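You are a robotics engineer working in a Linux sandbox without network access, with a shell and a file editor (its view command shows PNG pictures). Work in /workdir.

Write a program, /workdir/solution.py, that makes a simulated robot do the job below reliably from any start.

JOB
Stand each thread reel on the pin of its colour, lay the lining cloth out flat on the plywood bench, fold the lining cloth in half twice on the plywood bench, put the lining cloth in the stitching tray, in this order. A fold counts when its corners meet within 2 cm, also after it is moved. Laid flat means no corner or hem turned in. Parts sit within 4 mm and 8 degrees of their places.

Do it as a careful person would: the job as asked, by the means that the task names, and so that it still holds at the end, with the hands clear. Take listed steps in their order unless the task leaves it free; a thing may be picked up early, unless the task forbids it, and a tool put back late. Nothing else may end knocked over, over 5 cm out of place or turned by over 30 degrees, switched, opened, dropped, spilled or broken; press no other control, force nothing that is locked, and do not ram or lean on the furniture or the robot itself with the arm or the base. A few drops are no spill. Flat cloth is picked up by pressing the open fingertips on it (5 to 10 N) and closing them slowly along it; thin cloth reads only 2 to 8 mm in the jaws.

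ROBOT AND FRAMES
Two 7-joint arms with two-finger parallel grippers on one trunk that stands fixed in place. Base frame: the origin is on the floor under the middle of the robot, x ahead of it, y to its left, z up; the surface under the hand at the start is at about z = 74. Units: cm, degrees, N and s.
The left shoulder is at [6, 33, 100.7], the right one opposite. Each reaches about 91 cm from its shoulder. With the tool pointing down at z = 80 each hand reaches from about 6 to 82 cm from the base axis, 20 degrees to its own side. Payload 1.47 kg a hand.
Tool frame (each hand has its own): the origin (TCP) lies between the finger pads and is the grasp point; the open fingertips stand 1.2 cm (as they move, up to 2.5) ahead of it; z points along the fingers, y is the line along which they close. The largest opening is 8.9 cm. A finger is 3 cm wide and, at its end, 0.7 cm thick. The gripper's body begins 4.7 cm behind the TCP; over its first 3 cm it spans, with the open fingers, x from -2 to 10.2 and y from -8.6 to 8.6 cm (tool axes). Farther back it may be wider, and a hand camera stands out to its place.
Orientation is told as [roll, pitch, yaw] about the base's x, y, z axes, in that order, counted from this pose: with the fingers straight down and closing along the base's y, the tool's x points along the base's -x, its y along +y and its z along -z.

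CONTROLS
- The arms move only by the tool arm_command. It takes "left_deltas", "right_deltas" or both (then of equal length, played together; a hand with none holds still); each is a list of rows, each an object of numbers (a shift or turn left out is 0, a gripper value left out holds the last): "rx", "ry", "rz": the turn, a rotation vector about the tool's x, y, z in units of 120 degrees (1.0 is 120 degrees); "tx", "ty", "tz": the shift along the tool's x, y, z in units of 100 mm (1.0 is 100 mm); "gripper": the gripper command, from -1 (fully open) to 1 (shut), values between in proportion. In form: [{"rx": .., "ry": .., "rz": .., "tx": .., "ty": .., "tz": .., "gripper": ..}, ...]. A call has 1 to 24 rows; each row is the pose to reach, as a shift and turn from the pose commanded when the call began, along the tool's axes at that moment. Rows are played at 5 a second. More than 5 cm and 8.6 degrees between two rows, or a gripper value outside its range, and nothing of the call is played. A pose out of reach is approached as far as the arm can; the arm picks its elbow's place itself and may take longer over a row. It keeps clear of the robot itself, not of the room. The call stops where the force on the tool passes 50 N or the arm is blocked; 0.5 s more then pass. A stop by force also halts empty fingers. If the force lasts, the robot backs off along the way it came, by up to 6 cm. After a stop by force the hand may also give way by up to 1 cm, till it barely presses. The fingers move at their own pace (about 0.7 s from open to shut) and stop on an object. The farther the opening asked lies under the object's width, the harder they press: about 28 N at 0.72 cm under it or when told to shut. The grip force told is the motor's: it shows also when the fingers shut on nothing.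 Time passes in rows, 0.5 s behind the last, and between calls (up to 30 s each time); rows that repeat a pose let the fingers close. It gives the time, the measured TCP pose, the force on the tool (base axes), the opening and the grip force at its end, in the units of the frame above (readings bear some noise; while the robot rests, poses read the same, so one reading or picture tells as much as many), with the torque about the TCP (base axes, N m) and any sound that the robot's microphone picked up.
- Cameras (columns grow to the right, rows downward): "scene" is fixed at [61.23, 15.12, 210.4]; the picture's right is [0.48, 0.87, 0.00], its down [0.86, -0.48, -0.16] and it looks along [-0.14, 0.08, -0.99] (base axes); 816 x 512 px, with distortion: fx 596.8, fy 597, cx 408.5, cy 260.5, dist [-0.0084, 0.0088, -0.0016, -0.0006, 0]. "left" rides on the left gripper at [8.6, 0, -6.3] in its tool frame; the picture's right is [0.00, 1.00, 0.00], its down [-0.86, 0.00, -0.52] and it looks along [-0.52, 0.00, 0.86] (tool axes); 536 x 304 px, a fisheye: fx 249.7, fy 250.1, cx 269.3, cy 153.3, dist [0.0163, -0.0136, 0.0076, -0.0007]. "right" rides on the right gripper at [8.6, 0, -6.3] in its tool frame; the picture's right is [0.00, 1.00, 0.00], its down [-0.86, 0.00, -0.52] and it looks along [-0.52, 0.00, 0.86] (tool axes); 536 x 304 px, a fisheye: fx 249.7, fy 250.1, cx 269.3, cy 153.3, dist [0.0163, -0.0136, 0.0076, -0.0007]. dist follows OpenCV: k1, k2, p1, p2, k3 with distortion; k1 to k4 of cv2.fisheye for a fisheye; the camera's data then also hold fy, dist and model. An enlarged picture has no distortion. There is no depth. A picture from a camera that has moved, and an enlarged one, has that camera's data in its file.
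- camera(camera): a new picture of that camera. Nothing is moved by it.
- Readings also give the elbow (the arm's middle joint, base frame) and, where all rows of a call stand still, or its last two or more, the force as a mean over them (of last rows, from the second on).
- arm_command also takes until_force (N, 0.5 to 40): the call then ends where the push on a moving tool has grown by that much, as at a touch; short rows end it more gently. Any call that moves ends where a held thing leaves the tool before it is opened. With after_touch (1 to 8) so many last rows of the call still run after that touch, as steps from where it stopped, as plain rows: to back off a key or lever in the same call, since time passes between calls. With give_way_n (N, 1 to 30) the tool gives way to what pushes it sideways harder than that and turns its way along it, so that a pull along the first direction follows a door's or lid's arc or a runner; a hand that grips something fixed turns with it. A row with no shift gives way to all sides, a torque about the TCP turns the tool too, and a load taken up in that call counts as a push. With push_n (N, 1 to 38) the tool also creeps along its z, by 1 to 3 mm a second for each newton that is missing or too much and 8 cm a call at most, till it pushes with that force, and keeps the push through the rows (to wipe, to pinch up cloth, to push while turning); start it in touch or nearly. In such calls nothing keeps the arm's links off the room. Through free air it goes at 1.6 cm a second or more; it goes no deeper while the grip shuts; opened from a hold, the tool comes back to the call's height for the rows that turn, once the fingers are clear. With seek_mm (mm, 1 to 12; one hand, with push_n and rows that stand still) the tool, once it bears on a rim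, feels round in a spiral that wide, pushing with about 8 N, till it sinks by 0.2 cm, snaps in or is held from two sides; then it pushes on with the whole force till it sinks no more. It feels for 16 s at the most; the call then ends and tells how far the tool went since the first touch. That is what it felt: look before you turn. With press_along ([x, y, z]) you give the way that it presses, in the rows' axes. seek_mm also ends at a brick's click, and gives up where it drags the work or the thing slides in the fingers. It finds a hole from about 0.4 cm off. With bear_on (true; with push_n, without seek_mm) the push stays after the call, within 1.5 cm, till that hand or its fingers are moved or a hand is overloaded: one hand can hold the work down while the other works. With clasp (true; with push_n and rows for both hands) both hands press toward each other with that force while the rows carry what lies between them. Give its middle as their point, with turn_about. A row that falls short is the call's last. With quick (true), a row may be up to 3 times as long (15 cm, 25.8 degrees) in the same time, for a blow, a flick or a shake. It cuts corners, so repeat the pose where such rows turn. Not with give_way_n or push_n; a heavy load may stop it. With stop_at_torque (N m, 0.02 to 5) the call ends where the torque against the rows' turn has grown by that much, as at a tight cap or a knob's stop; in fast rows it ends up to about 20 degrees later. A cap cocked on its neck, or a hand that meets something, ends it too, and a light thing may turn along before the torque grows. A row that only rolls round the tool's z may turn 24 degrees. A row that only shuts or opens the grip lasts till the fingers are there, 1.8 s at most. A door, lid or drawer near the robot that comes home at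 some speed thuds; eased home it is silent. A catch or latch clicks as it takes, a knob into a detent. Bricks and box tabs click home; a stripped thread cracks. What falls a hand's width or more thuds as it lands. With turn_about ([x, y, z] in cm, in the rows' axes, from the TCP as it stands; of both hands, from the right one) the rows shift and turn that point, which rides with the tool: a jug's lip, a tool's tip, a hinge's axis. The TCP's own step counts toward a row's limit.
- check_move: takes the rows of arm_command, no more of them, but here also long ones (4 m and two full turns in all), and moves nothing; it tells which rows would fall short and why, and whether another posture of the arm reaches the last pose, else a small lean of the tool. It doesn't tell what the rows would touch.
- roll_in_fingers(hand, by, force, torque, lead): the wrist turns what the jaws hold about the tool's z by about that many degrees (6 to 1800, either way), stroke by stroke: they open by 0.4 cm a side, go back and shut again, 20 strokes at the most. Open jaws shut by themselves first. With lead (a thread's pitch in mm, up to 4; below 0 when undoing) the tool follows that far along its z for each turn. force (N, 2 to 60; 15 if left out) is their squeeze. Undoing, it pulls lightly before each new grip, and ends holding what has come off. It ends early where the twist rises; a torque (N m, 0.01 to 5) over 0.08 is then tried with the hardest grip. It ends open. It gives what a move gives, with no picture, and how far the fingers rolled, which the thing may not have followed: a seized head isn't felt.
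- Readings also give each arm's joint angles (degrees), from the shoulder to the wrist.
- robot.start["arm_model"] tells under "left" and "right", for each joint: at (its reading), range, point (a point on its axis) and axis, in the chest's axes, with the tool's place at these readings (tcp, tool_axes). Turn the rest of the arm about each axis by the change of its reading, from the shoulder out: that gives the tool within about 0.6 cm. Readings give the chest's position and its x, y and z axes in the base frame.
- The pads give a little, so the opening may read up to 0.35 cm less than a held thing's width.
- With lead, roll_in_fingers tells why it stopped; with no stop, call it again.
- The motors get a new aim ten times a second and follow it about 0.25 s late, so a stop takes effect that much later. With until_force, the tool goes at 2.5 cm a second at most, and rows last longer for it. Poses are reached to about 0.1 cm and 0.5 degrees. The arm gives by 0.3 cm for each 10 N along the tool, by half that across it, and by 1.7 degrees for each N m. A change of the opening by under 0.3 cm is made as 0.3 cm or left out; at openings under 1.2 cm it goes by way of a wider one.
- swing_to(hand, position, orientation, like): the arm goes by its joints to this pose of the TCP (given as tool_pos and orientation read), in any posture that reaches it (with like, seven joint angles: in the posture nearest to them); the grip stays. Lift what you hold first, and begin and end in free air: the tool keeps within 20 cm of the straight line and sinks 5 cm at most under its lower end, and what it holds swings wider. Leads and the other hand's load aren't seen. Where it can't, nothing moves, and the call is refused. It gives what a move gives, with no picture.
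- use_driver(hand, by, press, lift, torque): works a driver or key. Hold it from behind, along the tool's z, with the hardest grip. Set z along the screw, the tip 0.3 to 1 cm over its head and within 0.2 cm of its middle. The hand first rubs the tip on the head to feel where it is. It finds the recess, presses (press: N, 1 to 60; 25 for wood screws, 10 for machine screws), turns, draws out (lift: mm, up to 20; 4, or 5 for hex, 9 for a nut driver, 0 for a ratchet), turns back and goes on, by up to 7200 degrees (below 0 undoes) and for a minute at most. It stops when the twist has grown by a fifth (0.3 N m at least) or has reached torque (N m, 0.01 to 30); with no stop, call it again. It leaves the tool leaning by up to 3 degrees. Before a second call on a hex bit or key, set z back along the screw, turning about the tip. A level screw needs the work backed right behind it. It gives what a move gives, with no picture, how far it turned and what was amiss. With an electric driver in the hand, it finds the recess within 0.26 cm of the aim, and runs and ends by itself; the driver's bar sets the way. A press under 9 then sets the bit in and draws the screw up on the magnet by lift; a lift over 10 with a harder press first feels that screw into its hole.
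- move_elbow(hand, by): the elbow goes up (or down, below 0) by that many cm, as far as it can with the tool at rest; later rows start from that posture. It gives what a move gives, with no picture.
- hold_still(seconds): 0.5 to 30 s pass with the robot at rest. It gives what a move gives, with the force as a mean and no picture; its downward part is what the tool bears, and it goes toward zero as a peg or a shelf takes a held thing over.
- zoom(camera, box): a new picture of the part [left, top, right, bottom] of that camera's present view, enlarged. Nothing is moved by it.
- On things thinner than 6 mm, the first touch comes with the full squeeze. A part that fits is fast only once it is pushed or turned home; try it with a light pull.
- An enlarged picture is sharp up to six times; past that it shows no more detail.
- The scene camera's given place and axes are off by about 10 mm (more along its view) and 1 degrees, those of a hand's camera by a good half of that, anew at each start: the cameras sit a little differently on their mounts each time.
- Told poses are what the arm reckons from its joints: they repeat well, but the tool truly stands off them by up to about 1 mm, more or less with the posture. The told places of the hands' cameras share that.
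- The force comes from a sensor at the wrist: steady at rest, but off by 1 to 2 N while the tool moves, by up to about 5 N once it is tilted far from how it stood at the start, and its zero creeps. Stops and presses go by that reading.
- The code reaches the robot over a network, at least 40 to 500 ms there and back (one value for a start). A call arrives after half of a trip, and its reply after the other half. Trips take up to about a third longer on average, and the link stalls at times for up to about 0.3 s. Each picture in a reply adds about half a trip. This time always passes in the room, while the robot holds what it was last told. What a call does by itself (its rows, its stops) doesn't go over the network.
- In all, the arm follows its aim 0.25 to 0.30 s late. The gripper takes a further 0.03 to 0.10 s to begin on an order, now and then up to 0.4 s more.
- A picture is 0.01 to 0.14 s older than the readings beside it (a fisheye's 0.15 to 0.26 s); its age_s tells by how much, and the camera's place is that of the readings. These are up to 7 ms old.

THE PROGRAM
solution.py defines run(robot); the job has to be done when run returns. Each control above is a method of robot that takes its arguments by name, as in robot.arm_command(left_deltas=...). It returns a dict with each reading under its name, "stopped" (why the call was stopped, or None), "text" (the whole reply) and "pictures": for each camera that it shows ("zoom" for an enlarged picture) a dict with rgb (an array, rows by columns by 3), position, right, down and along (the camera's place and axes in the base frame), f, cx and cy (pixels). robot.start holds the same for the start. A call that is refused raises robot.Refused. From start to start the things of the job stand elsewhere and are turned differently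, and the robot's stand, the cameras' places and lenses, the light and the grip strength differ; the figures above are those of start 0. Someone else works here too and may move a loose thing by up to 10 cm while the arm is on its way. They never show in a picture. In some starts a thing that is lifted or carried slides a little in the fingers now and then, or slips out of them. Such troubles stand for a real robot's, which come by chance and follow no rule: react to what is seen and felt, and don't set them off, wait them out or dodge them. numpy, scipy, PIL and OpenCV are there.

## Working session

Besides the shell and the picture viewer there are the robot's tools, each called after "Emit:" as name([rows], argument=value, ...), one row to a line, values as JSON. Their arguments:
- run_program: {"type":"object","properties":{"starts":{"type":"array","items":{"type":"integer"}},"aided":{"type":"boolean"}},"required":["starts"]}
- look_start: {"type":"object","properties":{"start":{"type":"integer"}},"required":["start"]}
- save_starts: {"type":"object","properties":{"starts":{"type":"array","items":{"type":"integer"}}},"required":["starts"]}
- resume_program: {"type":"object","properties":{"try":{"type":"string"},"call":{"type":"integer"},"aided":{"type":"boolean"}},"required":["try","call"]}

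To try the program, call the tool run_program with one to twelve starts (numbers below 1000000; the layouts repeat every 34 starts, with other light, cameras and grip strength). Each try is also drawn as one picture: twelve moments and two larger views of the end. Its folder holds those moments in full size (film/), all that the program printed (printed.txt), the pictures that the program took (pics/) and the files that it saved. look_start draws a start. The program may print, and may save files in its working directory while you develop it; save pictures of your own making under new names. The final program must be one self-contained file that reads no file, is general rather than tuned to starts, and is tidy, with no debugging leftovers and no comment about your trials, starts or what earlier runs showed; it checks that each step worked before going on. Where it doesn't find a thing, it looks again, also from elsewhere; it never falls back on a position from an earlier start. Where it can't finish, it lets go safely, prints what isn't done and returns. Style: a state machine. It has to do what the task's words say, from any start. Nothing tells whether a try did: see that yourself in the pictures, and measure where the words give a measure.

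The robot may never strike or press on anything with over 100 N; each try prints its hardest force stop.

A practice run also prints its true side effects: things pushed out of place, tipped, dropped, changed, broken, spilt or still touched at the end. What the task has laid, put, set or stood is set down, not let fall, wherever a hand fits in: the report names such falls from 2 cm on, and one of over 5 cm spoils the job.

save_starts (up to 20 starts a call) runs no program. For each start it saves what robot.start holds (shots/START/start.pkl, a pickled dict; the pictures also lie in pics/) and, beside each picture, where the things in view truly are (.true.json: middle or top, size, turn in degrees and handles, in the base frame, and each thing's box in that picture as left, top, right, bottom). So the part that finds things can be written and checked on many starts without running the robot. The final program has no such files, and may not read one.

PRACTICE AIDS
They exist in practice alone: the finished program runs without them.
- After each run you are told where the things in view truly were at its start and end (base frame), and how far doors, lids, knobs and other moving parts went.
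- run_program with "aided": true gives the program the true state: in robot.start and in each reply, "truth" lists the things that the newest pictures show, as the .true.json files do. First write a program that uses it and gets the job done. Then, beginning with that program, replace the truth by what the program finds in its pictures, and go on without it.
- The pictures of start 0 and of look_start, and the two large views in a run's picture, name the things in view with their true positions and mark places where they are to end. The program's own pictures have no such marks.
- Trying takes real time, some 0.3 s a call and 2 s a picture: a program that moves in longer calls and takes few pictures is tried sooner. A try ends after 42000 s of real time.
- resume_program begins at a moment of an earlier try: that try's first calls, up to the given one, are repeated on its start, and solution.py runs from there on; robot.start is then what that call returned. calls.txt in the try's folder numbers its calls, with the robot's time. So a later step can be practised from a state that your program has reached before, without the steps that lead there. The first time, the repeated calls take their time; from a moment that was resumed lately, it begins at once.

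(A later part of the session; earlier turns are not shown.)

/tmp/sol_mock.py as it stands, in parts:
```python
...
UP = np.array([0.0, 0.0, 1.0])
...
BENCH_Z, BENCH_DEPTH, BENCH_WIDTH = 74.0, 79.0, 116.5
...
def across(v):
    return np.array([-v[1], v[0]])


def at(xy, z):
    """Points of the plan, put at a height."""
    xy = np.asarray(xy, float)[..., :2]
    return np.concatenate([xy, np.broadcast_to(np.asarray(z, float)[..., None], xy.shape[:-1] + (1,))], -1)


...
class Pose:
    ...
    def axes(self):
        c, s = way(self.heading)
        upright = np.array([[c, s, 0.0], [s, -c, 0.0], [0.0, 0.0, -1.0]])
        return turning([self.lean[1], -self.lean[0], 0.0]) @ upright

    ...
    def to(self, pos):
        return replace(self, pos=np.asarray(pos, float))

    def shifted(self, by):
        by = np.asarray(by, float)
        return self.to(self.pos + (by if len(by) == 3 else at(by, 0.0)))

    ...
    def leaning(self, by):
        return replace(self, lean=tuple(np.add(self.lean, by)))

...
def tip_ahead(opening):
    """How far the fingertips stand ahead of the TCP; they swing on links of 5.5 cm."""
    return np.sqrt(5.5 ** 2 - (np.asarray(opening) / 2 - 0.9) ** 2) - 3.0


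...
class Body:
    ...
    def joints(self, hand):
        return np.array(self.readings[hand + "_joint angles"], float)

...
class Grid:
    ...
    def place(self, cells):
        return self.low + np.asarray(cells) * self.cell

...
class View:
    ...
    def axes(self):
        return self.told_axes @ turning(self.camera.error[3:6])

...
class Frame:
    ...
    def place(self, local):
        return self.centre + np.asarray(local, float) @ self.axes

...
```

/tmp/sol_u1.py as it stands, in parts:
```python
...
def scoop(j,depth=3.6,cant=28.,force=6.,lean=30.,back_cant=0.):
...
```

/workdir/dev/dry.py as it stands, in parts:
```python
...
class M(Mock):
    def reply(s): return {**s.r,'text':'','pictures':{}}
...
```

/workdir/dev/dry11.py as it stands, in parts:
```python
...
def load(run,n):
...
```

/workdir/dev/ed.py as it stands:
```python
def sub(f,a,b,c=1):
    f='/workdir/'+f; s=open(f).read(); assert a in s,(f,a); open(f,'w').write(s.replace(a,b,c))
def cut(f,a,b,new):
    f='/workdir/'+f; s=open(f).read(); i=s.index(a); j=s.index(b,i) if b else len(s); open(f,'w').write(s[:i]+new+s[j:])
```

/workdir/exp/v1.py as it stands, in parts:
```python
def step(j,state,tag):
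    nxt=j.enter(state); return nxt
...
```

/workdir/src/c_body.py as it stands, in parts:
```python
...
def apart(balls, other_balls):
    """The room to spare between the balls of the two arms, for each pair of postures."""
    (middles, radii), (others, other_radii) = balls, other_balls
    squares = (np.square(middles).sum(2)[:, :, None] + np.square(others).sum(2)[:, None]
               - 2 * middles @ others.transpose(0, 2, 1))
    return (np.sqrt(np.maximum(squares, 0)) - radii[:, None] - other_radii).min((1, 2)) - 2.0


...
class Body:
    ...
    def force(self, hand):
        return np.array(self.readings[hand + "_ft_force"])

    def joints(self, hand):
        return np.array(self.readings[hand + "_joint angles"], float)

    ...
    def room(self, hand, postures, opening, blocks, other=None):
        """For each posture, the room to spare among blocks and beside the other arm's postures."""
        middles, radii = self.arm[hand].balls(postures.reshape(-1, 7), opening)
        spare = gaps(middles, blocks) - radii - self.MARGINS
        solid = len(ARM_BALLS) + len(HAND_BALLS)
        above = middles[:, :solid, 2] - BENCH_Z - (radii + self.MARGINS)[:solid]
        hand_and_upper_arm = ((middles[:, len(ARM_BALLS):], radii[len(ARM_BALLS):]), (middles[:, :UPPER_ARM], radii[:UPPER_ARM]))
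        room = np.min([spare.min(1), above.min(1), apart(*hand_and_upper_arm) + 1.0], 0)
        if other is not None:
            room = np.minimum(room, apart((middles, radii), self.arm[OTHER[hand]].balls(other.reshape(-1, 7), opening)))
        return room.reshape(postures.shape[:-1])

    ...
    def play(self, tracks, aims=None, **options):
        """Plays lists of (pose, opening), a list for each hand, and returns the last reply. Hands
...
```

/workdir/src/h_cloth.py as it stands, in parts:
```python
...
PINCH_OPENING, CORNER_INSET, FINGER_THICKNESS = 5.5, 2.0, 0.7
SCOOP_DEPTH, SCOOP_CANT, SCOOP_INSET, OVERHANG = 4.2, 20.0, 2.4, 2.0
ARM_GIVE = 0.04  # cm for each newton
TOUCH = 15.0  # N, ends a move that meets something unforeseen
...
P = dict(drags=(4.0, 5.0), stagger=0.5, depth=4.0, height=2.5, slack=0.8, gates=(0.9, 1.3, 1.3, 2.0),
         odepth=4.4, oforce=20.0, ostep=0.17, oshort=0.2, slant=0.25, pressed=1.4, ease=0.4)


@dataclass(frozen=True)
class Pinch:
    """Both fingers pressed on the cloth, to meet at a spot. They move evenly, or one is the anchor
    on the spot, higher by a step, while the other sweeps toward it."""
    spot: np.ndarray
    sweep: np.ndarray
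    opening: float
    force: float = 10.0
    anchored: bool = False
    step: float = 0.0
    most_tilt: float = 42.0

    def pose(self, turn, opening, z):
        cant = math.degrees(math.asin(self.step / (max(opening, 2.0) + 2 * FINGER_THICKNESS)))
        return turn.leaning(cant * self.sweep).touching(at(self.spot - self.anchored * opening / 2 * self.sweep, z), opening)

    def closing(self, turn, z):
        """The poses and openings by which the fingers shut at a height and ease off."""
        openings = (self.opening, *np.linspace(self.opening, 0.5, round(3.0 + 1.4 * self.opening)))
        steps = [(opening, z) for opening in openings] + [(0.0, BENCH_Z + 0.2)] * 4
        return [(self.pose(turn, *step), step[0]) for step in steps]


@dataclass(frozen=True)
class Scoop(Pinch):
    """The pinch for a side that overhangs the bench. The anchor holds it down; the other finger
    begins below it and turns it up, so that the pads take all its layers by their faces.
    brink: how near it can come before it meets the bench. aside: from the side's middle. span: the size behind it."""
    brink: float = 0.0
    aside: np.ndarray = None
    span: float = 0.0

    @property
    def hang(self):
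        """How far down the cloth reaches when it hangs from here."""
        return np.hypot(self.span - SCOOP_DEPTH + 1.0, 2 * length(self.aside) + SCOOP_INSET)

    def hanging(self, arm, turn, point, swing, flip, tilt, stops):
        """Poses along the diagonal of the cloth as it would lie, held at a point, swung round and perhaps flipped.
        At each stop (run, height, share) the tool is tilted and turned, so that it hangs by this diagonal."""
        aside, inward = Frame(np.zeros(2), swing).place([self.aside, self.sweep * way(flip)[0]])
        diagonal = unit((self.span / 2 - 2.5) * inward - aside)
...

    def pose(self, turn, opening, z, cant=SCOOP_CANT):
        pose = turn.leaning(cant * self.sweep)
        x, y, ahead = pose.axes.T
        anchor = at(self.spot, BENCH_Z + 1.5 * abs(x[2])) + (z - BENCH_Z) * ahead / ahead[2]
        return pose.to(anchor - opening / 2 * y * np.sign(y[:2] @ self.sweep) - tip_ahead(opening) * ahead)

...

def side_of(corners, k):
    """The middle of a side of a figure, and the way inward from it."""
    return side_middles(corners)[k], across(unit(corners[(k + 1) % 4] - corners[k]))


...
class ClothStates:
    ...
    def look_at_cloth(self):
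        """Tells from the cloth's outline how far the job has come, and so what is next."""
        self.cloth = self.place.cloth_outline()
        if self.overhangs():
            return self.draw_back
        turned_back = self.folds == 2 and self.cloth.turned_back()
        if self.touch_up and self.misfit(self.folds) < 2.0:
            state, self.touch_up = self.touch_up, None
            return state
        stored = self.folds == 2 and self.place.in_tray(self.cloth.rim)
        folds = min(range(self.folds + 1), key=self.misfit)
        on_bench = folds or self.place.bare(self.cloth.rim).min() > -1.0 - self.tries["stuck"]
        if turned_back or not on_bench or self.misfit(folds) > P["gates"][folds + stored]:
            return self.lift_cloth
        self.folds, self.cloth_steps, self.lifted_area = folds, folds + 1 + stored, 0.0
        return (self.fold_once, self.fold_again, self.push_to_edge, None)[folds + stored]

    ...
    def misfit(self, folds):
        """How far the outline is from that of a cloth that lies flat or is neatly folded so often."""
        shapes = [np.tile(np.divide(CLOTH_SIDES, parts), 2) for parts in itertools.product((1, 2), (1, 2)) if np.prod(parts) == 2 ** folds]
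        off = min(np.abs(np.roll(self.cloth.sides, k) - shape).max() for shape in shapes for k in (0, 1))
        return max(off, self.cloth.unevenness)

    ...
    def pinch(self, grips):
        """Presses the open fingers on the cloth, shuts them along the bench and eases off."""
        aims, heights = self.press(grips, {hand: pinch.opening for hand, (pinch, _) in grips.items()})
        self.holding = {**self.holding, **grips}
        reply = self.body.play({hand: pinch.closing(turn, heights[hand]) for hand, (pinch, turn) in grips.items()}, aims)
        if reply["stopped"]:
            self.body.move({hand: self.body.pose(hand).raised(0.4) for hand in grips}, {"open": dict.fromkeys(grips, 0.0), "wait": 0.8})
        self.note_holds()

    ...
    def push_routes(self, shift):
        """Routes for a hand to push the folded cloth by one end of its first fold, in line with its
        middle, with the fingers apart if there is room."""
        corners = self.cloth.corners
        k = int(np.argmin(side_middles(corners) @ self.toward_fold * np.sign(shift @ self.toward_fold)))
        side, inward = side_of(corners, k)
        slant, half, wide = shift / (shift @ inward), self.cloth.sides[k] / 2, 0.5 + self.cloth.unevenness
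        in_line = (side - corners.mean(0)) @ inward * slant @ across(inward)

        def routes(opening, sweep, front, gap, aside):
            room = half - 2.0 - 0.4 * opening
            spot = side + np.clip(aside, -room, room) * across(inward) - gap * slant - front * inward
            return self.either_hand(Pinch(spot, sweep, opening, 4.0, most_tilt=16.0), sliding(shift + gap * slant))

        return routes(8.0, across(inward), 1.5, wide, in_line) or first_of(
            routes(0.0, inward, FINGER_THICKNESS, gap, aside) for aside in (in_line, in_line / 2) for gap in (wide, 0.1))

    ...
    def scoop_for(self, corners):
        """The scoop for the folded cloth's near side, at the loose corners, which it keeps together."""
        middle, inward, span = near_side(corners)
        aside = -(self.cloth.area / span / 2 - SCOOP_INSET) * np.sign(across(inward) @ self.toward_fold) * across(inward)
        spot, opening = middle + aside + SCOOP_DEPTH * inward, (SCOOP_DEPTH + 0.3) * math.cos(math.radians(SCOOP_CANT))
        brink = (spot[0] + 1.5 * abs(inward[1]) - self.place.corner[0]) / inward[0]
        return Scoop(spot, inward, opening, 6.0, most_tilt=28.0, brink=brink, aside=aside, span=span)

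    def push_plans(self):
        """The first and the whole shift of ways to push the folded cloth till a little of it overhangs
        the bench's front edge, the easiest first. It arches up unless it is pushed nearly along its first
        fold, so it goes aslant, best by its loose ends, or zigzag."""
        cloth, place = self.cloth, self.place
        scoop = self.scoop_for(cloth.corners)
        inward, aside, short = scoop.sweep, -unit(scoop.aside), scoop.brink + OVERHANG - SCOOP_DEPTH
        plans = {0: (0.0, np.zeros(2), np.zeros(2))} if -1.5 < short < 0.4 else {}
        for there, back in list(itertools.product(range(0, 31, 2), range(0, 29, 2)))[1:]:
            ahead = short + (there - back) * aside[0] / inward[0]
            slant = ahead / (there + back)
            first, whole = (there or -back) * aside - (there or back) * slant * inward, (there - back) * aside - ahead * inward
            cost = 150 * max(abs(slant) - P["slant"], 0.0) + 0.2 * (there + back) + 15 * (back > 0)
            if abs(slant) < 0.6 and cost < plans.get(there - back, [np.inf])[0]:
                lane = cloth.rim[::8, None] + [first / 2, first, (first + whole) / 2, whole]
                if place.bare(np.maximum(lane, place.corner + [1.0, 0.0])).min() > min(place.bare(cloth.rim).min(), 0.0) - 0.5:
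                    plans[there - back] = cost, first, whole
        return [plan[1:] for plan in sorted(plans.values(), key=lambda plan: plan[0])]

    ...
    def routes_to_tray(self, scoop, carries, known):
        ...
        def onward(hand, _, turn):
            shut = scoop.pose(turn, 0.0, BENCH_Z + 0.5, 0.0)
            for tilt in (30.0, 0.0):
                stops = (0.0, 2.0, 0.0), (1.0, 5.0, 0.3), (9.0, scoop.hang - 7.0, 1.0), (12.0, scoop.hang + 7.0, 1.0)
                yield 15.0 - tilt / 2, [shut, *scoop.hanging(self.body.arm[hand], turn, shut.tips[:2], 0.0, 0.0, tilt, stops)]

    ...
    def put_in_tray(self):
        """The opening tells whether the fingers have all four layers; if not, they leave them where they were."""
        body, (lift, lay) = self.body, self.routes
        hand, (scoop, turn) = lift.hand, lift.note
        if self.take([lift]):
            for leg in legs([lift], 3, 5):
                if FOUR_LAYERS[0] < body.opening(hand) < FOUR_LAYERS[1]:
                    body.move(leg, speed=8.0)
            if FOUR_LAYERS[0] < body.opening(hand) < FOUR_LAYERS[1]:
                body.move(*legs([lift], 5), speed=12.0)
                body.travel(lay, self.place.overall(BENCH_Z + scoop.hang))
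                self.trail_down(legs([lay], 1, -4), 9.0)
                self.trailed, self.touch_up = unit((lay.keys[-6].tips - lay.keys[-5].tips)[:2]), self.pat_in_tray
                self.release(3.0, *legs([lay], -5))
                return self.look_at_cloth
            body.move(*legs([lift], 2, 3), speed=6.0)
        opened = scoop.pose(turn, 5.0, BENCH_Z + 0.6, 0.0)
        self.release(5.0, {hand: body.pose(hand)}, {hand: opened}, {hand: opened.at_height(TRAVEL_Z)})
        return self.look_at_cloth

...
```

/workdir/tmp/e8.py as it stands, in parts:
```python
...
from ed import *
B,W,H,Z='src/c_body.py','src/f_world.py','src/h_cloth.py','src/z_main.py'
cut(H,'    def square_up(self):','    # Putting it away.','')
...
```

```bash
cd /workdir; for s in 32 28 4; do echo == $s; grep -n -B6 -A2 "by force\|force on the tool\|force passed" runs/089_start$s/log.txt | grep -v "^[0-9]*-      C" | cut -c1-250 | head -14; done
```

```text
== 32
52-  PINCH right spot [41.35 14.06] in 43 ridge False open 5.5 F 10.0 h-47 lean [ 0. -0.] -> w 0.18
53-  PINCH left spot [37.42 32.95] in -25 ridge False open 5.5 F 10.0 h65 lean [0. 0.] -> w 0.18
54-  #32 [64.3s real 140 cpu 6] arm_c  L [ 54.25  41.01 124.46] h90 l[6. 1.] w0.18 F[ 0.2 -0.4  0.2] T[0.03 0.06 0.03] R [ 53.3   17.93 124.87] h-90 l[29. 31.] w0.18 F[ 0.3  0.4 -0.1] T[-0.07  0.06 -0.02]
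56-  #33 [66.6s real 153 cpu 6] arm_c {'until_force': 2.5} L [ 54.27  43.86 124.57] h90 l[6. 1.] w0.18 F[-0.1 -1.3  0. ] T[-0.    0.05  0.03] R [ 53.22  15.04 124.93] h-90 l[29. 31.] w0.18 F[-0.3  0.9 -0.2] T[ 0.02  0.   -0.03]
57:        stopped in row 2 (right hand): the force on the tool changed by as much as was asked; the commanded pose now lies on the row's line, as far along as the tool got
59-STATE lay_cloth
--
92-  PINCH left spot [32.78 44.55] in 0 ridge False open 5.5 F 10.0 h90 lean [0. 0.] -> w 0.18
93-  #51 [116.9s real 324 cpu 10] arm_c  L [ 53.57  43.93 124.6 ] h90 l[24.  5.] w0.18 F[ 0.4 -1.  -0.2] T[0.07 0.12 0.01] R [ 53.61  15.37 124.87] h-90 l[25. 26.] w0.18 F[-0.3  0.2 -0.3] T[0.03 0.02 0.03]
95-  #52 [118.1s real 331 cpu 10] move_ {'by': 12.0} L [ 53.59  43.96 124.59] h90 l[24.  5.] w0.18 F[ 0.6 -1.1  0.7] T[ 0.15  0.12 -0.01]
96-        left hand out of reach, approached as far as the arm can: row 1
97-  #53 [119.7s real 341 cpu 10] arm_c {'until_force': 2.5} L [ 53.65  44.64 124.57] h90 l[24.  5.] w0.18 F[ 0.  -2.5  0.5] T[0.05 0.09 0.  ] R [ 53.47  14.63 124.62] h-90 l[25. 26.] w0.18 F[ 0.2  1.7 -0.5] T[-0.03  0.03  0.01]
98:        stopped in row 1 (left hand): the force on the tool changed by as much as was asked; the commanded pose now lies on the row's line, as far along as the tool got
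100-STATE lay_cloth
== 28
31-  #24 [40.0s real 54 cpu 5] arm_c  L [37.04 31.06 91.02] h116 l[-7. 13.] w2.91 F[ 0.  -0.1 -0.5] T[-0.    0.01 -0.01]
32-  TRUTH [(31.4, 54.4, 76.8, 0), (39.3, 52.7, 76.8, 0), (41.7, 43.9, 77.7, 0), (47.8, 43.1, 77.7, 0), (37.1, 30.9, 88.3, 2)]
33-STATE set_reel_down black left 15 [52.  54.  79.6]
34-  #25 [43.6s real 58 cpu 5] swing  L [52.   54.07 91.  ] h24 l[14.  6.] w2.85 F[-0.3  0.1 -0.3] T[-0.04  0.04 -0.01] dq 134 off 5.9
35-  #26 [44.9s real 60 cpu 5] arm_c  L [51.91 53.88 82.08] h25 l[13.  6.] w2.85 F[-0.4  0.1 -0.4] T[-0.03  0.05 -0.01]
36-  #27 [47.4s real 63 cpu 5] arm_c {'until_force': 3} L [52.03 54.03 79.63] h25 l[14.  6.] w2.85 F[0.2 0.2 0.6] T[0.   0.02 0.  ]
37:        stopped in row 9 (left hand): the force on the tool changed by as much as was asked; the commanded pose now lies on the row's line, as far along as the tool got
38-  #28 [49.5s real 65 cpu 5] arm_c  L [51.97 54.   90.95] h24 l[14.  6.] w4.77 F[-0.2  0.1 -0.1] T[-0.02  0.01  0.01]
39-  #29 camera left
--
68-  PINCH left spot [40.6 26.9] in -119 ridge False open 5.5 F 10.0 h151 lean [-0.  0.] -> w 0.19
69-  #41 [75.6s real 141 cpu 6] arm_c  L [ 54.56  26.96 124.47] h90 l[ 6. -1.] w0.19 F[ 0.   0.  -0.1] T[-0.   -0.01 -0.03] R [ 54.32   4.07 124.83] h-90 l[19. 15.] w0.19 F[-0.3 -0.3 -0.2] T[ 0.03 -0.04 -0.04]
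71-  #42 [76.8s real 148 cpu 7] move_ {'by': 12.0} R [ 54.29   4.08 124.85] h-90 l[19. 15.] w0.19 F[-0.3 -0.1 -0.3] T[ 0.04 -0.   -0.02]
72-        right hand out of reach, approached as far as the arm can: row 1
== 4
33-  #26 [40.9s real 56 cpu 6] arm_c  L [42.52 25.71 91.06] h79 l[-0.  0.] w3.01 F[-0.2 -0.1 -0.2] T[-0.02  0.01 -0.  ]
34-  TRUTH [(37.7, 42.6, 77.7, 0), (55.8, 32.0, 76.8, 0), (46.5, 45.0, 77.7, 0), (52.6, 45.4, 77.7, 0), (42.5, 25.6, 88.3, 1)]
35-STATE set_reel_down black left 0 [52.  55.  79.6]
36-  #27 [43.5s real 60 cpu 6] swing  L [52.   55.05 90.98] h26 l[ 0. -0.] w3.01 F[-0.3 -0.2 -0.3] T[0.01 0.05 0.  ] dq 90 off 4.5
37-  #28 [44.7s real 61 cpu 6] arm_c  L [51.98 54.99 82.16] h25 l[-0. -0.] w3.01 F[ 0.2 -0.1  0.2] T[ 0.02 -0.01 -0.  ]
38-  #29 [47.1s real 64 cpu 6] arm_c {'until_force': 3} L [51.96 55.   79.57] h26 l[-0. -0.] w3.01 F[-0.1 -0.2  0.5] T[ 0.01  0.   -0.  ]
39:        stopped in row 9 (left hand): the force on the tool changed by as much as was asked; the commanded pose now lies on the row's line, as far along as the tool got
40-  #30 [49.3s real 66 cpu 6] arm_c  L [51.99 54.89 91.07] h26 l[-0. -0.] w4.8 F[-0.2  0.1  0. ] T[-0.02  0.01  0.  ]
41-  #31 camera left
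--
57-  TRUTH [(37.7, 42.6, 77.7, 0), (61.4, 30.4, 88.2, 0), (46.5, 45.0, 77.7, 0), (52.6, 45.4, 77.7, 0), (51.8, 55.0, 76.8, 0)]
58-STATE set_reel_down white left 0 [58.  55.  79.6]
59-  #41 [65.1s real 83 cpu 7] swing  L [59.74 42.6  95.  ] h10 l[0. 0.] w2.94 F[ 0.  -0.3 -0.2] T[ 0.04  0.02 -0.  ] dq 12 off 0.8
60-  #42 [67.7s real 87 cpu 7] swing  L [57.99 55.   90.99] h23 l[-0.  0.] w2.94 F[-0.1 -0.2 -0.3] T[0.02 0.03 0.01] dq 51 off 2.5
```

```bash
cd /workdir; python - <<'EOF'
import json,numpy as np,re
from scipy.spatial.transform import Rotation
np.set_printoptions(precision=2,suppress=True,linewidth=200)
for s in (32,28,4):
    J=[json.loads(l) for l in open(f'runs/089_start{s}/joints.jsonl')]
    for i,r in enumerate(J):
        if r.get('stopped') and 'as was asked' not in r['stopped'] and 'left the tool' not in r['stopped']:
            print(s,r['n'],r['stopped'][:200])
            for q in J[i-2:i+1]:
                print('   ',q['n'],q['time_s'],q['left_tool_pos'],q['left_ft_force'],q['left_joint angles'],q['left_orientation'])
            print('   rows',[(round(10*x['tx'],1),round(10*x['ty'],1),round(10*x['tz'],2)) for x in r['args']['left_deltas'][:12]])
            print('   ',[l for l in r['text'].split('\n') if not l.startswith(('left_','right_','chest','time'))][:4])
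EOF
```

```text
32 366 stopped in row 9 (left hand): the force on the tool passed its limit at 83 N (the readings are from after the stop); the commanded pose is now the measured one
    364 915.4 [32.36, 43.3, 76.56] [-0.4, 0.5, 2.5] [-68.9, -11.9, 54.2, 166.0, 25.4, 22.9, 9.2] [0.0, 0.1, -131.8]
    365 916.4 [32.4, 43.32, 76.54] [1.5, 0.2, 8.2] [-69.2, -11.7, 54.4, 165.9, 24.9, 22.8, 9.6] [0.0, 0.1, -131.8]
    366 919.0 [30.13, 42.54, 76.58] [-0.4, 0.4, 1.5] [-63.9, -17.2, 52.0, 169.8, 33.7, 24.8, 3.8] [0.0, 0.0, -131.9]
   rows [(0.0, 0.0, -0.01), (0.0, 0.0, -0.92), (0.0, 0.0, -2.32), (-2.0, -1.2, -2.32), (-2.0, -1.2, -0.92), (-2.0, -1.2, -0.42), (-2.0, -1.2, -0.01), (-2.0, -1.2, -0.01), (-2.0, -1.2, -0.92), (-2.0, -1.2, -2.32), (2.0, -1.2, -2.32), (2.0, -1.2, -0.92)]
    ["left joints allow a turn about the tool's z of: [200.0, -30.0]", 'stops so far: 1, the hardest at 83 N', 'stopped in row 9 (left hand): the force on the tool passed its limit at 83 N (the readings are from after the stop); the commanded pose is now the measured one']
28 350 stopped in row 9 (left hand): the force on the tool passed its limit at 64 N (the readings are from after the stop); the commanded pose is now the measured one
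    348 804.8 [28.15, 31.35, 76.85] [-0.8, 0.0, 0.6] [-47.3, -17.8, 49.3, 166.9, 37.3, 43.2, 12.2] [0.4, -15.7, -135.7]
    349 805.7 [28.23, 31.38, 76.85] [0.2, 1.7, 0.2] [-47.5, -17.5, 49.4, 166.7, 36.8, 43.2, 12.6] [0.2, -15.8, -135.5]
    350 808.0 [25.92, 30.82, 76.89] [-0.6, 0.2, 1.3] [-43.6, -23.9, 48.9, 170.7, 42.3, 46.2, 10.2] [0.2, -15.8, -135.5]
   rows [(0.1, -0.0, 0.27), (-0.3, 0.0, -0.92), (-0.7, 0.0, -2.27), (-2.6, -1.2, -1.7), (-2.2, -1.2, -0.36), (-2.1, -1.2, 0.12), (-1.9, -1.2, 0.83), (-1.9, -1.2, 0.83), (-2.2, -1.2, -0.36), (-2.6, -1.2, -1.7), (1.3, -1.2, -2.83), (1.7, -1.2, -1.49)]
    ["left joints allow a turn about the tool's z of: [200.0, -20.0]", 'stops so far: 1, the hardest at 64 N', 'stopped in row 9 (left hand): the force on the tool passed its limit at 64 N (the readings are from after the stop); the commanded pose is now the measured one']
4 466 stopped in row 10 (left hand): the force on the tool passed its limit at 50 N (the readings are from after the stop); the commanded pose is now the measured one
    464 1040.5 [29.86, 37.81, 76.41] [-0.1, -0.4, 4.9] [-53.4, -18.0, 47.2, 170.5, 43.0, 30.0, 43.1] [0.0, -6.9, -90.1]
    465 1041.3 [29.91, 37.8, 76.38] [-1.6, -0.5, 9.3] [-53.5, -17.8, 47.4, 170.4, 42.7, 29.8, 43.5] [0.0, -6.8, -90.0]
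    466 1043.8 [31.23, 37.94, 76.74] [-0.8, -0.3, 3.1] [-55.3, -16.2, 48.5, 168.1, 39.5, 30.0, 46.4] [-0.3, -6.5, -89.8]
   rows [(0.0, 0.0, 0.04), (0.0, 0.0, 0.04), (0.0, 0.3, -0.04), (0.0, 0.5, -0.11), (0.0, 0.8, -0.17), (0.0, 1.0, -0.21), (0.0, 1.3, -0.24), (0.0, 1.5, -0.27), (0.0, 1.8, -0.28), (0.0, 2.0, -0.27), (0.0, 2.3, -0.26), (0.0, 2.5, -0.24)]
    ["left joints allow a turn about the tool's z of: [240.0, -100.0]", "right joints allow a turn about the tool's z of: [80.0, -350.0]", 'stops so far: 1, the hardest at 50 N', 'stopped in row 10 (left hand): the force on the tool passed its limit at 50 N (the readings are from after the stop); the commanded pose is now the measured one']
```

```bash
cd /workdir; python - <<'EOF'
import json,numpy as np,re,glob,pickle
np.set_printoptions(precision=1,suppress=True,linewidth=200)
s=pickle.load(open('shots/0/start.pkl','rb')); print([j['range'] for j in s['arm_model']['left']['joints']] if 'joints' in s['arm_model']['left'] else s['arm_model']['left'])
rows=[]
for d in glob.glob('runs/089_*')+glob.glob('runs/074_*'):
    try: J=[json.loads(l) for l in open(d+'/joints.jsonl')]
    except Exception: continue
    for r in J:
        for h in('left','right'):
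            if h+'_deltas' in r['args']:
                ex=[l for l in r['text'].split('\n') if l.startswith(h+' hand')]
                if r[h+'_tool_pos'][2]<77.5: rows.append((r[h+'_joint angles'][3],r[h+'_joint angles'][2],r[h+'_ft_force'][2],d[5:],r['n'],h[0],r[h+'_tool_pos'][:2],' '.join(ex)[:90],(r['stopped'] or '')[40:80]))
rows.sort(reverse=True); print(len(rows),np.histogram([r[0] for r in rows],[0,150,155,160,163,166,168,170,180])[0])
for r in rows[:45]: print(*r)
EOF
```

```text
{'at': [-53.18, -19.64, 19.08, 116.24, 6.35, 82.49, 144.0], 'range': [[-175.0, 175.0], [-116.0, 118.0], [-175.0, 175.0], [-3.0, 181.0], [-175.0, 175.0], [-95.0, 178.0], [-175.0, 175.0]], 'point': [[6.0, 33.0, 0.0], [6.0, 33.0, 0.0], [0.1, 25.12, 27.6], [4.27, 27.83, 29.26], [33.07, 47.67, 32.39], [33.07, 47.67, 32.39], [39.22, 52.13, 22.69]], 'axis': [[0.0, 0.0, -1.0], [-0.8005, 0.5993, 0.0], [0.2014, 0.2691, -0.9418], [-0.572, 0.8129, 0.1099], [-0.8023, -0.5823, 0.1316], [-0.5874, 0.8093, 0.0003], [0.0009, 0.0003, 1.0]], 'slides': [False, False, False, False, False, False, False], 'tcp': [39.2, 52.13, 7.71], 'tool_axes': [[-1.0, 0.0005, 0.0009], [0.0005, 1.0, -0.0003], [-0.0009, -0.0003, -1.0]]}
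2391 [2028   84   82   68   61   36   21   11]
173.8 4.4 2.1 074_start5 284 l [28.19, 27.21]  
172.9 -48.2 0.7 074_start34 256 l [26.88, 27.41]  
172.2 47.1 4.9 089_start28 208 l [30.7, 34.71]  
172.0 -45.0 7.4 074_start34 254 l [26.81, 24.7]  
171.9 -44.8 10.3 074_start34 255 l [26.87, 24.69]  
170.7 48.9 1.3 089_start28 350 l [25.92, 30.82]  on the tool passed its limit at 64 N (th
170.6 48.9 0.2 089_start28 351 l [25.97, 30.82]  
170.6 48.0 4.7 074_start5 94 l [26.01, 33.1]  
170.5 47.2 4.9 089_start4 464 l [29.86, 37.81]  
170.4 48.2 15.1 074_start5 95 l [26.05, 33.11]  
170.4 47.4 9.3 089_start4 465 l [29.91, 37.8]  
169.8 52.0 1.5 089_start32 366 l [30.13, 42.54]  on the tool passed its limit at 83 N (th
169.8 51.2 10.3 089_start28 207 l [31.7, 37.26]  
169.8 1.9 7.8 074_start9 230 l [31.44, 23.61]  
169.7 54.8 8.2 074_start32 50 l [29.25, 44.7]  
169.7 54.6 5.4 074_start32 49 l [29.2, 44.71]  
169.7 52.1 0.8 089_start32 367 l [30.23, 42.57]  
169.7 51.2 7.9 089_start28 206 l [31.7, 37.27]  
169.7 1.8 5.2 074_start9 229 l [31.36, 23.66]  
169.1 4.2 4.3 074_start9 283 l [30.29, 24.33]  
169.1 1.3 8.8 089_start5 402 l [24.86, 28.42]  
168.9 4.3 11.8 074_start9 284 l [30.41, 24.33]  
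168.8 3.3 8.7 074_start9 248 l [31.82, 23.65]  
168.7 48.7 6.4 089_start4 393 l [31.14, 36.92]  
168.7 3.1 4.7 074_start9 247 l [31.82, 23.67]  
168.6 56.2 6.0 089_start32 49 l [30.1, 44.64]  
168.6 48.7 7.0 089_start4 394 l [31.25, 36.95]  
168.4 4.3 7.8 074_start5 283 l [30.8, 26.84]  
168.2 2.1 0.5 089_start28 443 l [30.53, 32.83]  
168.1 48.5 3.1 089_start4 466 l [31.23, 37.94]   on the tool passed its limit at 50 N (t
168.0 48.1 0.4 089_start4 467 l [31.29, 37.97]  
168.0 0.1 3.0 089_start28 441 l [30.55, 35.76]  
167.9 0.2 21.1 089_start28 442 l [30.55, 35.77]  
167.7 1.9 11.9 089_start28 445 l [30.83, 32.9]  
167.7 1.8 1.8 089_start28 444 l [30.73, 32.89]  
167.6 6.4 9.2 089_start1 268 l [26.96, 18.54]  
167.6 6.4 4.7 089_start1 267 l [26.89, 18.53]  
167.6 -48.8 0.2 089_start28 143 l [30.3, 33.73]  
167.5 -49.7 5.1 074_start30 444 l [33.4, 37.52]  
167.4 4.0 4.4 074_start9 265 l [29.92, 21.41]  
167.4 0.3 7.0 074_start12 327 l [30.62, 27.49]  
167.4 0.2 8.5 074_start12 328 l [30.64, 27.48]  
167.3 3.9 10.1 074_start9 266 l [29.96, 21.4]  
167.3 -49.7 8.9 074_start30 445 l [33.44, 37.52]  
167.2 2.9 9.6 074_start30 122 l [24.15, 32.94]  
```

```bash
cd /workdir; python dev/f2s.py 089 074 | cut -c1-170
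```

```text
089  5 #155 l in  91 o 5.9 lean -7. -0.   W 0.19 depth [4.2 4.5] z [0.1 0.6] Fz 14 Fu 3.2 cop 1.7 side -1.2 moved [4.9 3. ]
089  5 #167 l in  89 o 5.9 lean -7.  0.   W 0.19 depth [5.5 3.6] z [0.1 0.3] Fz 13 Fu 3.2 cop 1.4 side -0.9 moved [1.5 1. ]
089 28 #437 l in -90 o 5.9 lean -7. -0.   W 0.19 depth [4.5 4.3] z [0.3 0.3] Fz 21 Fu 0.3 cop 0.1 side 1.0 moved [2.2 4.1]
074 65 #187 r in -91 o 5.9 lean  0. -0.   W 0.2  depth [3.4 4.6] z [0.3 0.5] Fz 10 Fu 2.6 cop 1.9 side -1.1 moved [1.7 2.7]
089 12 #245 r in -91 o 5.9 lean  0. -0.   W 0.21 depth [3.4 4.4] z [0.1 0.1] Fz 11 Fu 2.8 cop 1.1 side 1.1 moved [3.  3.1]
089  1 #206 l in  92 o 5.9 lean -7. -0.   W 0.22 depth [3.9 4.5] z [0.1 0.5] Fz 15 Fu 3.3 cop 1.2 side -0.7 moved [1.5 2.2]
089 12 #121 r in -91 o 5.9 lean  0. -0.   W 0.23 depth [4.2 4.4] z [0.1 0.2] Fz 12 Fu 3.1 cop 0.7 side 0.5 moved [4.9 2.7]
074 18 #193 l in  91 o 5.9 lean 0. 0.     W 0.24 depth [4.  4.5] z [0.1 0.1] Fz 14 Fu 3.1 cop 1.5 side -0.3 moved [3.8 2.5]
074 23 #385 r in  91 o 5.9 lean 0. 0.     W 0.26 depth [4.1 4. ] z [0.6 0.6] Fz 19 Fu -2.6 cop -1.4 side 0.5 moved [1.9 2. ]
089  4 #198 l in  91 o 5.9 lean 0. 0.     W 0.26 depth [4.  3.9] z [0.3 1.1] Fz 17 Fu 3.1 cop 1.9 side 0.4 moved [2.2 1.7]
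089  4 #210 l in  90 o 5.9 lean 7. 0.     W 0.29 depth [4.7 4.3] z [0.4 1.3] Fz 18 Fu 2.3 cop 1.8 side 1.2 moved [1.5 1.4]
074 27 #256 l in -92 o 5.9 lean 16. -0.   W 0.35 depth [4.3 3.9] z [0.1 0.2] Fz 43 Fu -3.5 cop -1.0 side -0.8 moved [4.4 2.2]
089 28 #136 l in -91 o 5.9 lean -7.  0.   W 0.35 depth [1.9 4.6] z [0.1 0.1] Fz 23 Fu -0.3 cop -0.4 side 1.4 moved [1.  2.4]
089 12 #259 l in  91 o 5.9 lean -7. -0.   W 0.39 depth [4.7 3.4] z [0.1 1.1] Fz 13 Fu 3.0 cop 1.0 side -1.3 moved [2.3 2.6]
074  9 #122 l in -91 o 5.9 lean  0. -0.   W 0.4  depth [4.5 3.9] z [0.3 0.9] Fz 18 Fu -1.6 cop -0.6 side -0.5 moved [1.8 1.5]
074 65 #333 r in -76 o 5.9 lean 7. 2.     W 0.4  depth [3.4 4.6] z [0.2 0.3] Fz 11 Fu 2.0 cop 1.3 side -1.2 moved [3.2 4. ]
074 32 #164 l in -82 o 5.9 lean 0. 0.     W 0.41 depth [4.6 4.2] z [0.3 0.4] Fz 19 Fu 1.2 cop -2.1 side 0.1 moved [1.7 1.5]
089 23 #190 r in -84 o 5.1 lean 0. 0.     W 0.43 depth [3.9 4.4] z [0.4 0.6] Fz 12 Fu 1.8 cop -1.8 side 0.3 moved [1.6 1.7]
089  4 #324 l in  91 o 5.9 lean 0. 0.     W 0.45 depth [4.2 4.1] z [0.6 0.7] Fz 17 Fu 2.6 cop 1.4 side 0.8 moved [1.7 1.4]
089 27 #292 l in  91 o 5.9 lean -7. -0.   W 0.45 depth [4.3 3.4] z [0.4 0.7] Fz 13 Fu 2.9 cop 0.8 side -1.2 moved [1.8 1.9]
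074 37 #192 l in -91 o 5.9 lean  0. -0.   W 0.48 depth [4.5 4. ] z [0.1 0.2] Fz 19 Fu -1.2 cop -0.2 side -0.9 moved [1.5 1.6]
089  7 #258 r in  92 o 5.9 lean 0. 0.     W 0.49 depth [4.3 4.2] z [0.1 0.2] Fz 19 Fu -2.4 cop -1.2 side 0.6 moved [2.  1.9]
089 32 #191 l in -91 o 5.1 lean -16.   0. W 0.52 depth [4.4 3.7] z [0.1 0.2] Fz 19 Fu 1.6 cop 0.1 side 0.7 moved [1.5 1.6]
089  1 #218 l in -90 o 5.9 lean -7. -0.   W 0.55 depth [3.7 4.4] z [0.4 0.5] Fz 22 Fu -0.7 cop -1.1 side 1.1 moved [1.8 1.8]
074  5 #203 l in -90 o 5.9 lean 0. 0.     W 0.56 depth [4.2 4. ] z [0.1 0.2] Fz 20 Fu -1.7 cop -0.6 side -0.0 moved [1.7 1.8]
074  5 #434 l in -92 o 5.9 lean  0. -0.   W 0.59 depth [4.3 3.8] z [0.1 0.2] Fz 19 Fu -2.0 cop -0.8 side 0.2 moved [1.8 1.6]
074 18 #205 l in  89 o 5.9 lean  0. -0.   W 0.6  depth [5.3 5.7] z [0.1 0.1] Fz 13 Fu 2.7 cop 1.1 side 0.1 moved [0.8 1.4]
089 18 #169 l in -91 o 5.1 lean  0. -0.   W 0.6  depth [4.4 3.6] z [0.1 0.2] Fz 19 Fu 1.4 cop -3.6 side 0.3 moved [1.2 1.5]
089 33 #135 l in -91 o 5.9 lean  0. -0.   W 0.66 depth [4.  3.7] z [0.1 0.2] Fz 21 Fu -1.0 cop -0.1 side -0.4 moved [2.4 1.8]
074 12 #280 l in -90 o 5.9 lean 0. 0.     W 0.69 depth [4.6 4.1] z [0.1 0.2] Fz 19 Fu -2.2 cop -1.0 side -0.5 moved [1.6 1.6]
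074 65 #201 l in  91 o 5.9 lean 0. 0.     W 1.44 depth [4.6 3.1] z [0.1 0.3] Fz 13 Fu 3.5 cop 1.5 side 0.7 moved [1.3 1.3]
```

```bash
cd /workdir; python - <<'EOF'
import sys; sys.path.insert(0,'dev')
from ed import *
H='src/h_cloth.py'
sub(H,"SCOOP_DEPTH, SCOOP_CANT, SCOOP_INSET, OVERHANG = 4.2, 20.0, 2.4, 2.0\n",
"SCOOP_DEPTH, SCOOP_CANT, SCOOP_INSET, SCOOP_BRINK = 2.2, 30.0, 2.4, 0.6\nOVERHANG = (2.0, 2.7, 3.6)  # the least, best and most for the scoop, as it looks from above\n")
cut(H,"@dataclass(frozen=True)\nclass Scoop","    @property\n    def hang",'''@dataclass(frozen=True)
class Scoop(Pinch):
    """The pinch for a side that overhangs the bench. The anchor holds it down at the bench's edge
    till the other finger has come up from below; then both rise, and take all its layers by their
    faces. aside: from the side's middle. span: the size behind it."""
    overhang: float = 0.0
    aside: np.ndarray = None
    span: float = 0.0

''')
cut(H,"    def pose(self, turn, opening, z, cant=SCOOP_CANT):","def side_of",'''    def pose(self, turn, opening, z):
        pose = turn.leaning(SCOOP_CANT * self.sweep)
        x, y, ahead = pose.axes.T
        anchor = at(self.spot, BENCH_Z + 1.5 * abs(x[2])) + (z - BENCH_Z) * ahead / ahead[2]
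        return pose.to(anchor - opening / 2 * y * np.sign(y[:2] @ self.sweep) - tip_ahead(opening) * ahead)

    def risen(self, turn, opening, share=1.0):
        return self.pose(turn, opening, BENCH_Z).shifted(share * at(0.6 * self.sweep, 1.2))

    def closing(self, turn, z):
        touch = np.clip(0.8 * self.overhang, 1.7, 2.6)
        return ([(self.pose(turn, opening, z), opening) for opening in (self.opening, *np.linspace(self.opening, touch, 6))]
                + [(self.risen(turn, *step), step[0]) for step in np.linspace((touch, 0.0), (1.0, 1.0), 6)[1:]]
                + [(self.risen(turn, opening), opening) for opening in (0.5, 0.0, 0.0, 0.0, 0.0)])


''')
sub(H,'''    def closing(self, turn, z):
        """The poses and openings by which''','''    def levelled(self, moment):
        """The same with the step that puts most of the force on the sweeping finger, given the moment of that force."""
        return replace(self, step=self.step + np.clip(0.003 * (moment @ self.sweep + 26.0), -0.03, 0.2)) if self.step else self

    def closing(self, turn, z):
        """The poses and openings by which''')
cut(H,"        reply = self.body.play({hand: pinch.closing","        if reply[\"stopped\"]:",'''        reply = self.body.play({hand: pinch.levelled(self.body.moment(hand)).closing(turn, heights[hand]) for hand, (pinch, turn) in grips.items()}, aims)
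''')
cut(H,"        spot, opening = middle + aside + SCOOP_DEPTH","    def push_plans",'''        overhang = (self.place.corner[0] - (middle + aside)[0] - 1.5 * abs(inward[1])) / inward[0]
        opening = (overhang + SCOOP_BRINK + 0.3) / math.cos(math.radians(SCOOP_CANT))
        return Scoop(middle + aside + (overhang + SCOOP_BRINK) * inward, inward, opening, 6.0, most_tilt=28.0, overhang=overhang, aside=aside, span=span)

''')
sub(H,"scoop.brink + OVERHANG - SCOOP_DEPTH","OVERHANG[1] - scoop.overhang")
sub(H,"if -1.5 < short < 0.4 else {}","if OVERHANG[0] < scoop.overhang < OVERHANG[2] else {}")
sub(H,"            shut = scoop.pose(turn, 0.0, BENCH_Z + 0.5, 0.0)\n","            shut = scoop.risen(turn, 0.0)\n")
sub(H,"stops = (0.0, 2.0, 0.0), (1.0, 5.0, 0.3),","stops = (0.0, 3.0, 0.0), (1.0, 5.0, 0.3),")
sub(H,"        opened = scoop.pose(turn, 5.0, BENCH_Z + 0.6, 0.0)\n","        opened = scoop.risen(turn, 5.0)\n")
sub(H,"oshort=0.2, slant=0.25, pressed=1.4, ease=0.4)","oshort=0.2, slant=0.25)")
sub(H,'''self.misfit(folds) > P["gates"][folds + stored]:''','''self.misfit(folds) > P["gates"][folds + (folds == 2 and self.tries["pushes"] > 0)]:''')
sub(H,"for aside in (in_line, in_line / 2) for gap","for aside in (0.4 * in_line, 0.0, in_line) for gap")
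B='src/c_body.py'
sub(B,"    def joints(self, hand):",'''    def moment(self, hand):
        """The bench's upward force on a hand, times the way from under the TCP to where it bears, in N cm."""
        torque = 100 * np.array(self.readings[hand + "_wrist_torque"])
        return across(torque + np.cross((self.pose(hand).pos[2] - BENCH_Z) * UP, self.force(hand)))

    def joints(self, hand):''')
sub(B,'''        """For each posture, the room to spare among blocks and beside the other arm's postures."""''',
'''        """For each posture, the room to spare among blocks and beside the other arm's postures.
        A fully bent arm strays from its line, and must keep its fingers off the bench."""''')
sub(B,"        room = np.min([spare.min(1), above.min(1), apart(*hand_and_upper_arm) + 1.0], 0)",
"        unbent = np.maximum((166.0 - postures[..., 3].ravel()) / 4.0, middles[:, solid:, 2].min(1) - BENCH_Z - 2.5)\n        room = np.min([spare.min(1), above.min(1), apart(*hand_and_upper_arm) + 1.0, unbent], 0)")
EOF
cat dev/dry12.py; cat dev/why.py | head -60
```

```text
"""folds, push and tray on the kinematic mock"""
from why import *
def rect(c,yaw,w,d): return G['Frame'](np.array(c),yaw).place([(0,-w/2),(d,-w/2),(d,w/2),(0,w/2)])
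if __name__=='__main__':
  for n in map(int,sys.argv[1:]):
    m,j,p,C0=dry_job(n,.3); C=C0[:,:2]; out=[n,f'{p.corner[0]:.0f}']; t0=time.process_time(); stretchy(j); T=[0]
    if os.environ.get('WIDE'): C=rect(j.places_to_lay(43)[0].centre,j.places_to_lay(43)[0].yaw,43,37.1)
    def lap(): t=time.process_time(); d=t-max(T[0],t0); T[0]=t; return f'({d:.0f}s)'
    tk=j.take; taken=[]; j.take=lambda r:(taken.append(r),tk(r))[1]
    sl=j.slide; j.slide=lambda r:(taken.append(r),sl(r))[1]
    hr=j.hang_routes; H=[]; j.hang_routes=lambda *a:(H.append(a),hr(*a))[1]
    HOW={}; KEEP=[]; tr=j.tray_route; j.tray_route=lambda l,*c:(KEEP.append(tr(l,*c)),HOW.__setitem__(id(KEEP[-1]),c),KEEP[-1])[2]
    def info(): r=taken[-1][0]; return f'{r.hand[0]} l{length(r.note[1].lean):.0f} room{r.room:.1f}'
    try:
        j.cloth=outline(C); park(p); ap=j.approach; A=[]; j.approach=lambda r:(A.append(r),ap(r))[1]; j.pat_corners(); out.append('pat'+''.join(r[0].hand[0] for r in A)+lap()); park(p)
        if j.fold_once()!=j.look_at_cloth: raise G['Setback']('NOFOLD')
        _,fr,half,draped=H[-1]; S=fr.place(G['rectangle'](-half,half))
        out.append(f'f1{"D" if draped else ""} n{len(H)} {fr.centre.round()}/{fr.yaw:.0f} free{p.bare(fr.place(G["filling"](-half,half))).min():.0f}'+lap())
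        for first in (0,1):
          try:
            j.cloth=outline(S); park(p); j.tries['pinches']=first; j.tries['pushes']=0
            if j.fold_again()!=j.look_at_cloth: raise G['Setback']('NOF2')
            s=fr.local(taken[-1][0].note[0].spot)[0]; r=taken[-1][0]; out.append(f'f2 {s:.0f} '+info()+f' L{length(r.keys[-2].lean):.0f} s{length(r.keys[-2].pos-r.keys[-3].pos):.0f}')
            C=fr.place(G['rectangle']((-half[0],-half[1]),(0,half[1])) if s>0 else G['rectangle']((0,-half[1]),half))
            j.toward_fold=-taken[-1][0].note[0].sweep; j.holding={}; j.cloth=outline(C); park(p); j.cloth=outline(C); park(p)
            while (nx:=j.push_to_edge())==j.look_at_cloth:
                r=taken[-1][0]; d=(r.keys[2].pos-r.keys[1].pos)[:2]; d=d-(.3+.5+j.cloth.unevenness if d@j.toward_fold>0 else 1.5+j.cloth.unevenness)*G['unit'](d); C=C+d; out.append(f'p{d.round()}o{r.note[0].opening:.0f}')
                j.cloth=outline(C); park(p)
            if nx!=j.put_in_tray: raise G['Setback'](f'NOPUSH {C.mean(0).round()}')
            j.put_in_tray()
            r=taken[-1][0]; y=j.routes[1]; out.append('D '+info()+f' y{r.note[0].spot[1]:.0f} {HOW[id(y)]} L{length(y.keys[-3].lean):.0f} s{length(y.keys[-3].pos-y.keys[-4].pos):.0f} r{y.room:.1f}'+lap())
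          except G['Setback'] as e: out.append(repr(e)); j.holding={}
    except G['Setback'] as e: out.append(repr(e))
    print(*out,sep=' | ',flush=True)
from dry3 import *
def explain(j):
    """makes cloth_routes tell why it fails"""
    body=j.body; cr=j.cloth_routes
    def routes(options,*a,**how):
        R=cr(options,*a,**how); s=[]
        if not all(options.values()): print('    no grip',[h for h,o in options.items() if not o]); return R
        counts=G['leg_counts'](itertools.chain(*options.values())); ends=np.cumsum([0,*counts]); ok={}
        for h,o in options.items():
            arm=body.arm[h]; first,reached=arm.solve([x[1][0] for x in o]*3,np.repeat(G['SWIVELS'],len(o))); oo=list(itertools.compress(o*3,reached))
            if how.get('onward'): oo=o; first=np.tile(body.joints(h),(len(o),1)); reached=np.ones(len(o),bool)
            post,_=arm.follow(first[reached],[G['between'](x[1],counts) for x in oo])
            pos=np.array([[p.pos for p in [x[1][0]]+G['between'](x[1],counts)] for x in oo])
            tcp=arm.tool(*arm.links(post.reshape(-1,7)))[0].reshape(pos.shape)
            good=(length(tcp-pos)<.3); rng=arm.in_range(post); room=body.room(h,post,a[0] if a else 5.5,j.place.blocks())
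            def far(m): return np.where(m.all(1),ends[-1]+1,np.argmin(m,1))
            f=np.minimum(np.minimum(far(good),far(rng)),far(room>0)); b=f.argmax(); ok[h]=post[f>ends[-1]]
            if f[b]>ends[-1]: s.append(f'{h} ok {len(ok[h])}')
            else: i=f[b]; s.append(f'{h} fails leg {np.searchsorted(ends,i)} at {pos[b,i].round()} reach {good[b,i]:d} range {rng[b,i]:d} {post[b,i].round()} room {room[b,i]:.1f}')
        if not R and all(len(v) for v in ok.values()) and len(ok)==2:
            A=[G['apart'](body.arm['left'].balls(a,5.5),body.arm['right'].balls(b,5.5)) for a in ok['left'][:25] for b in ok['right'][:25]]
            a=max(A,key=min); s.append(f'apart {a.min():.1f} leg {np.searchsorted(ends,a.argmin())}')
        print('   ',*s,'FOUND' if R else '',sep=' | '); return R
    j.cloth_routes=routes
```

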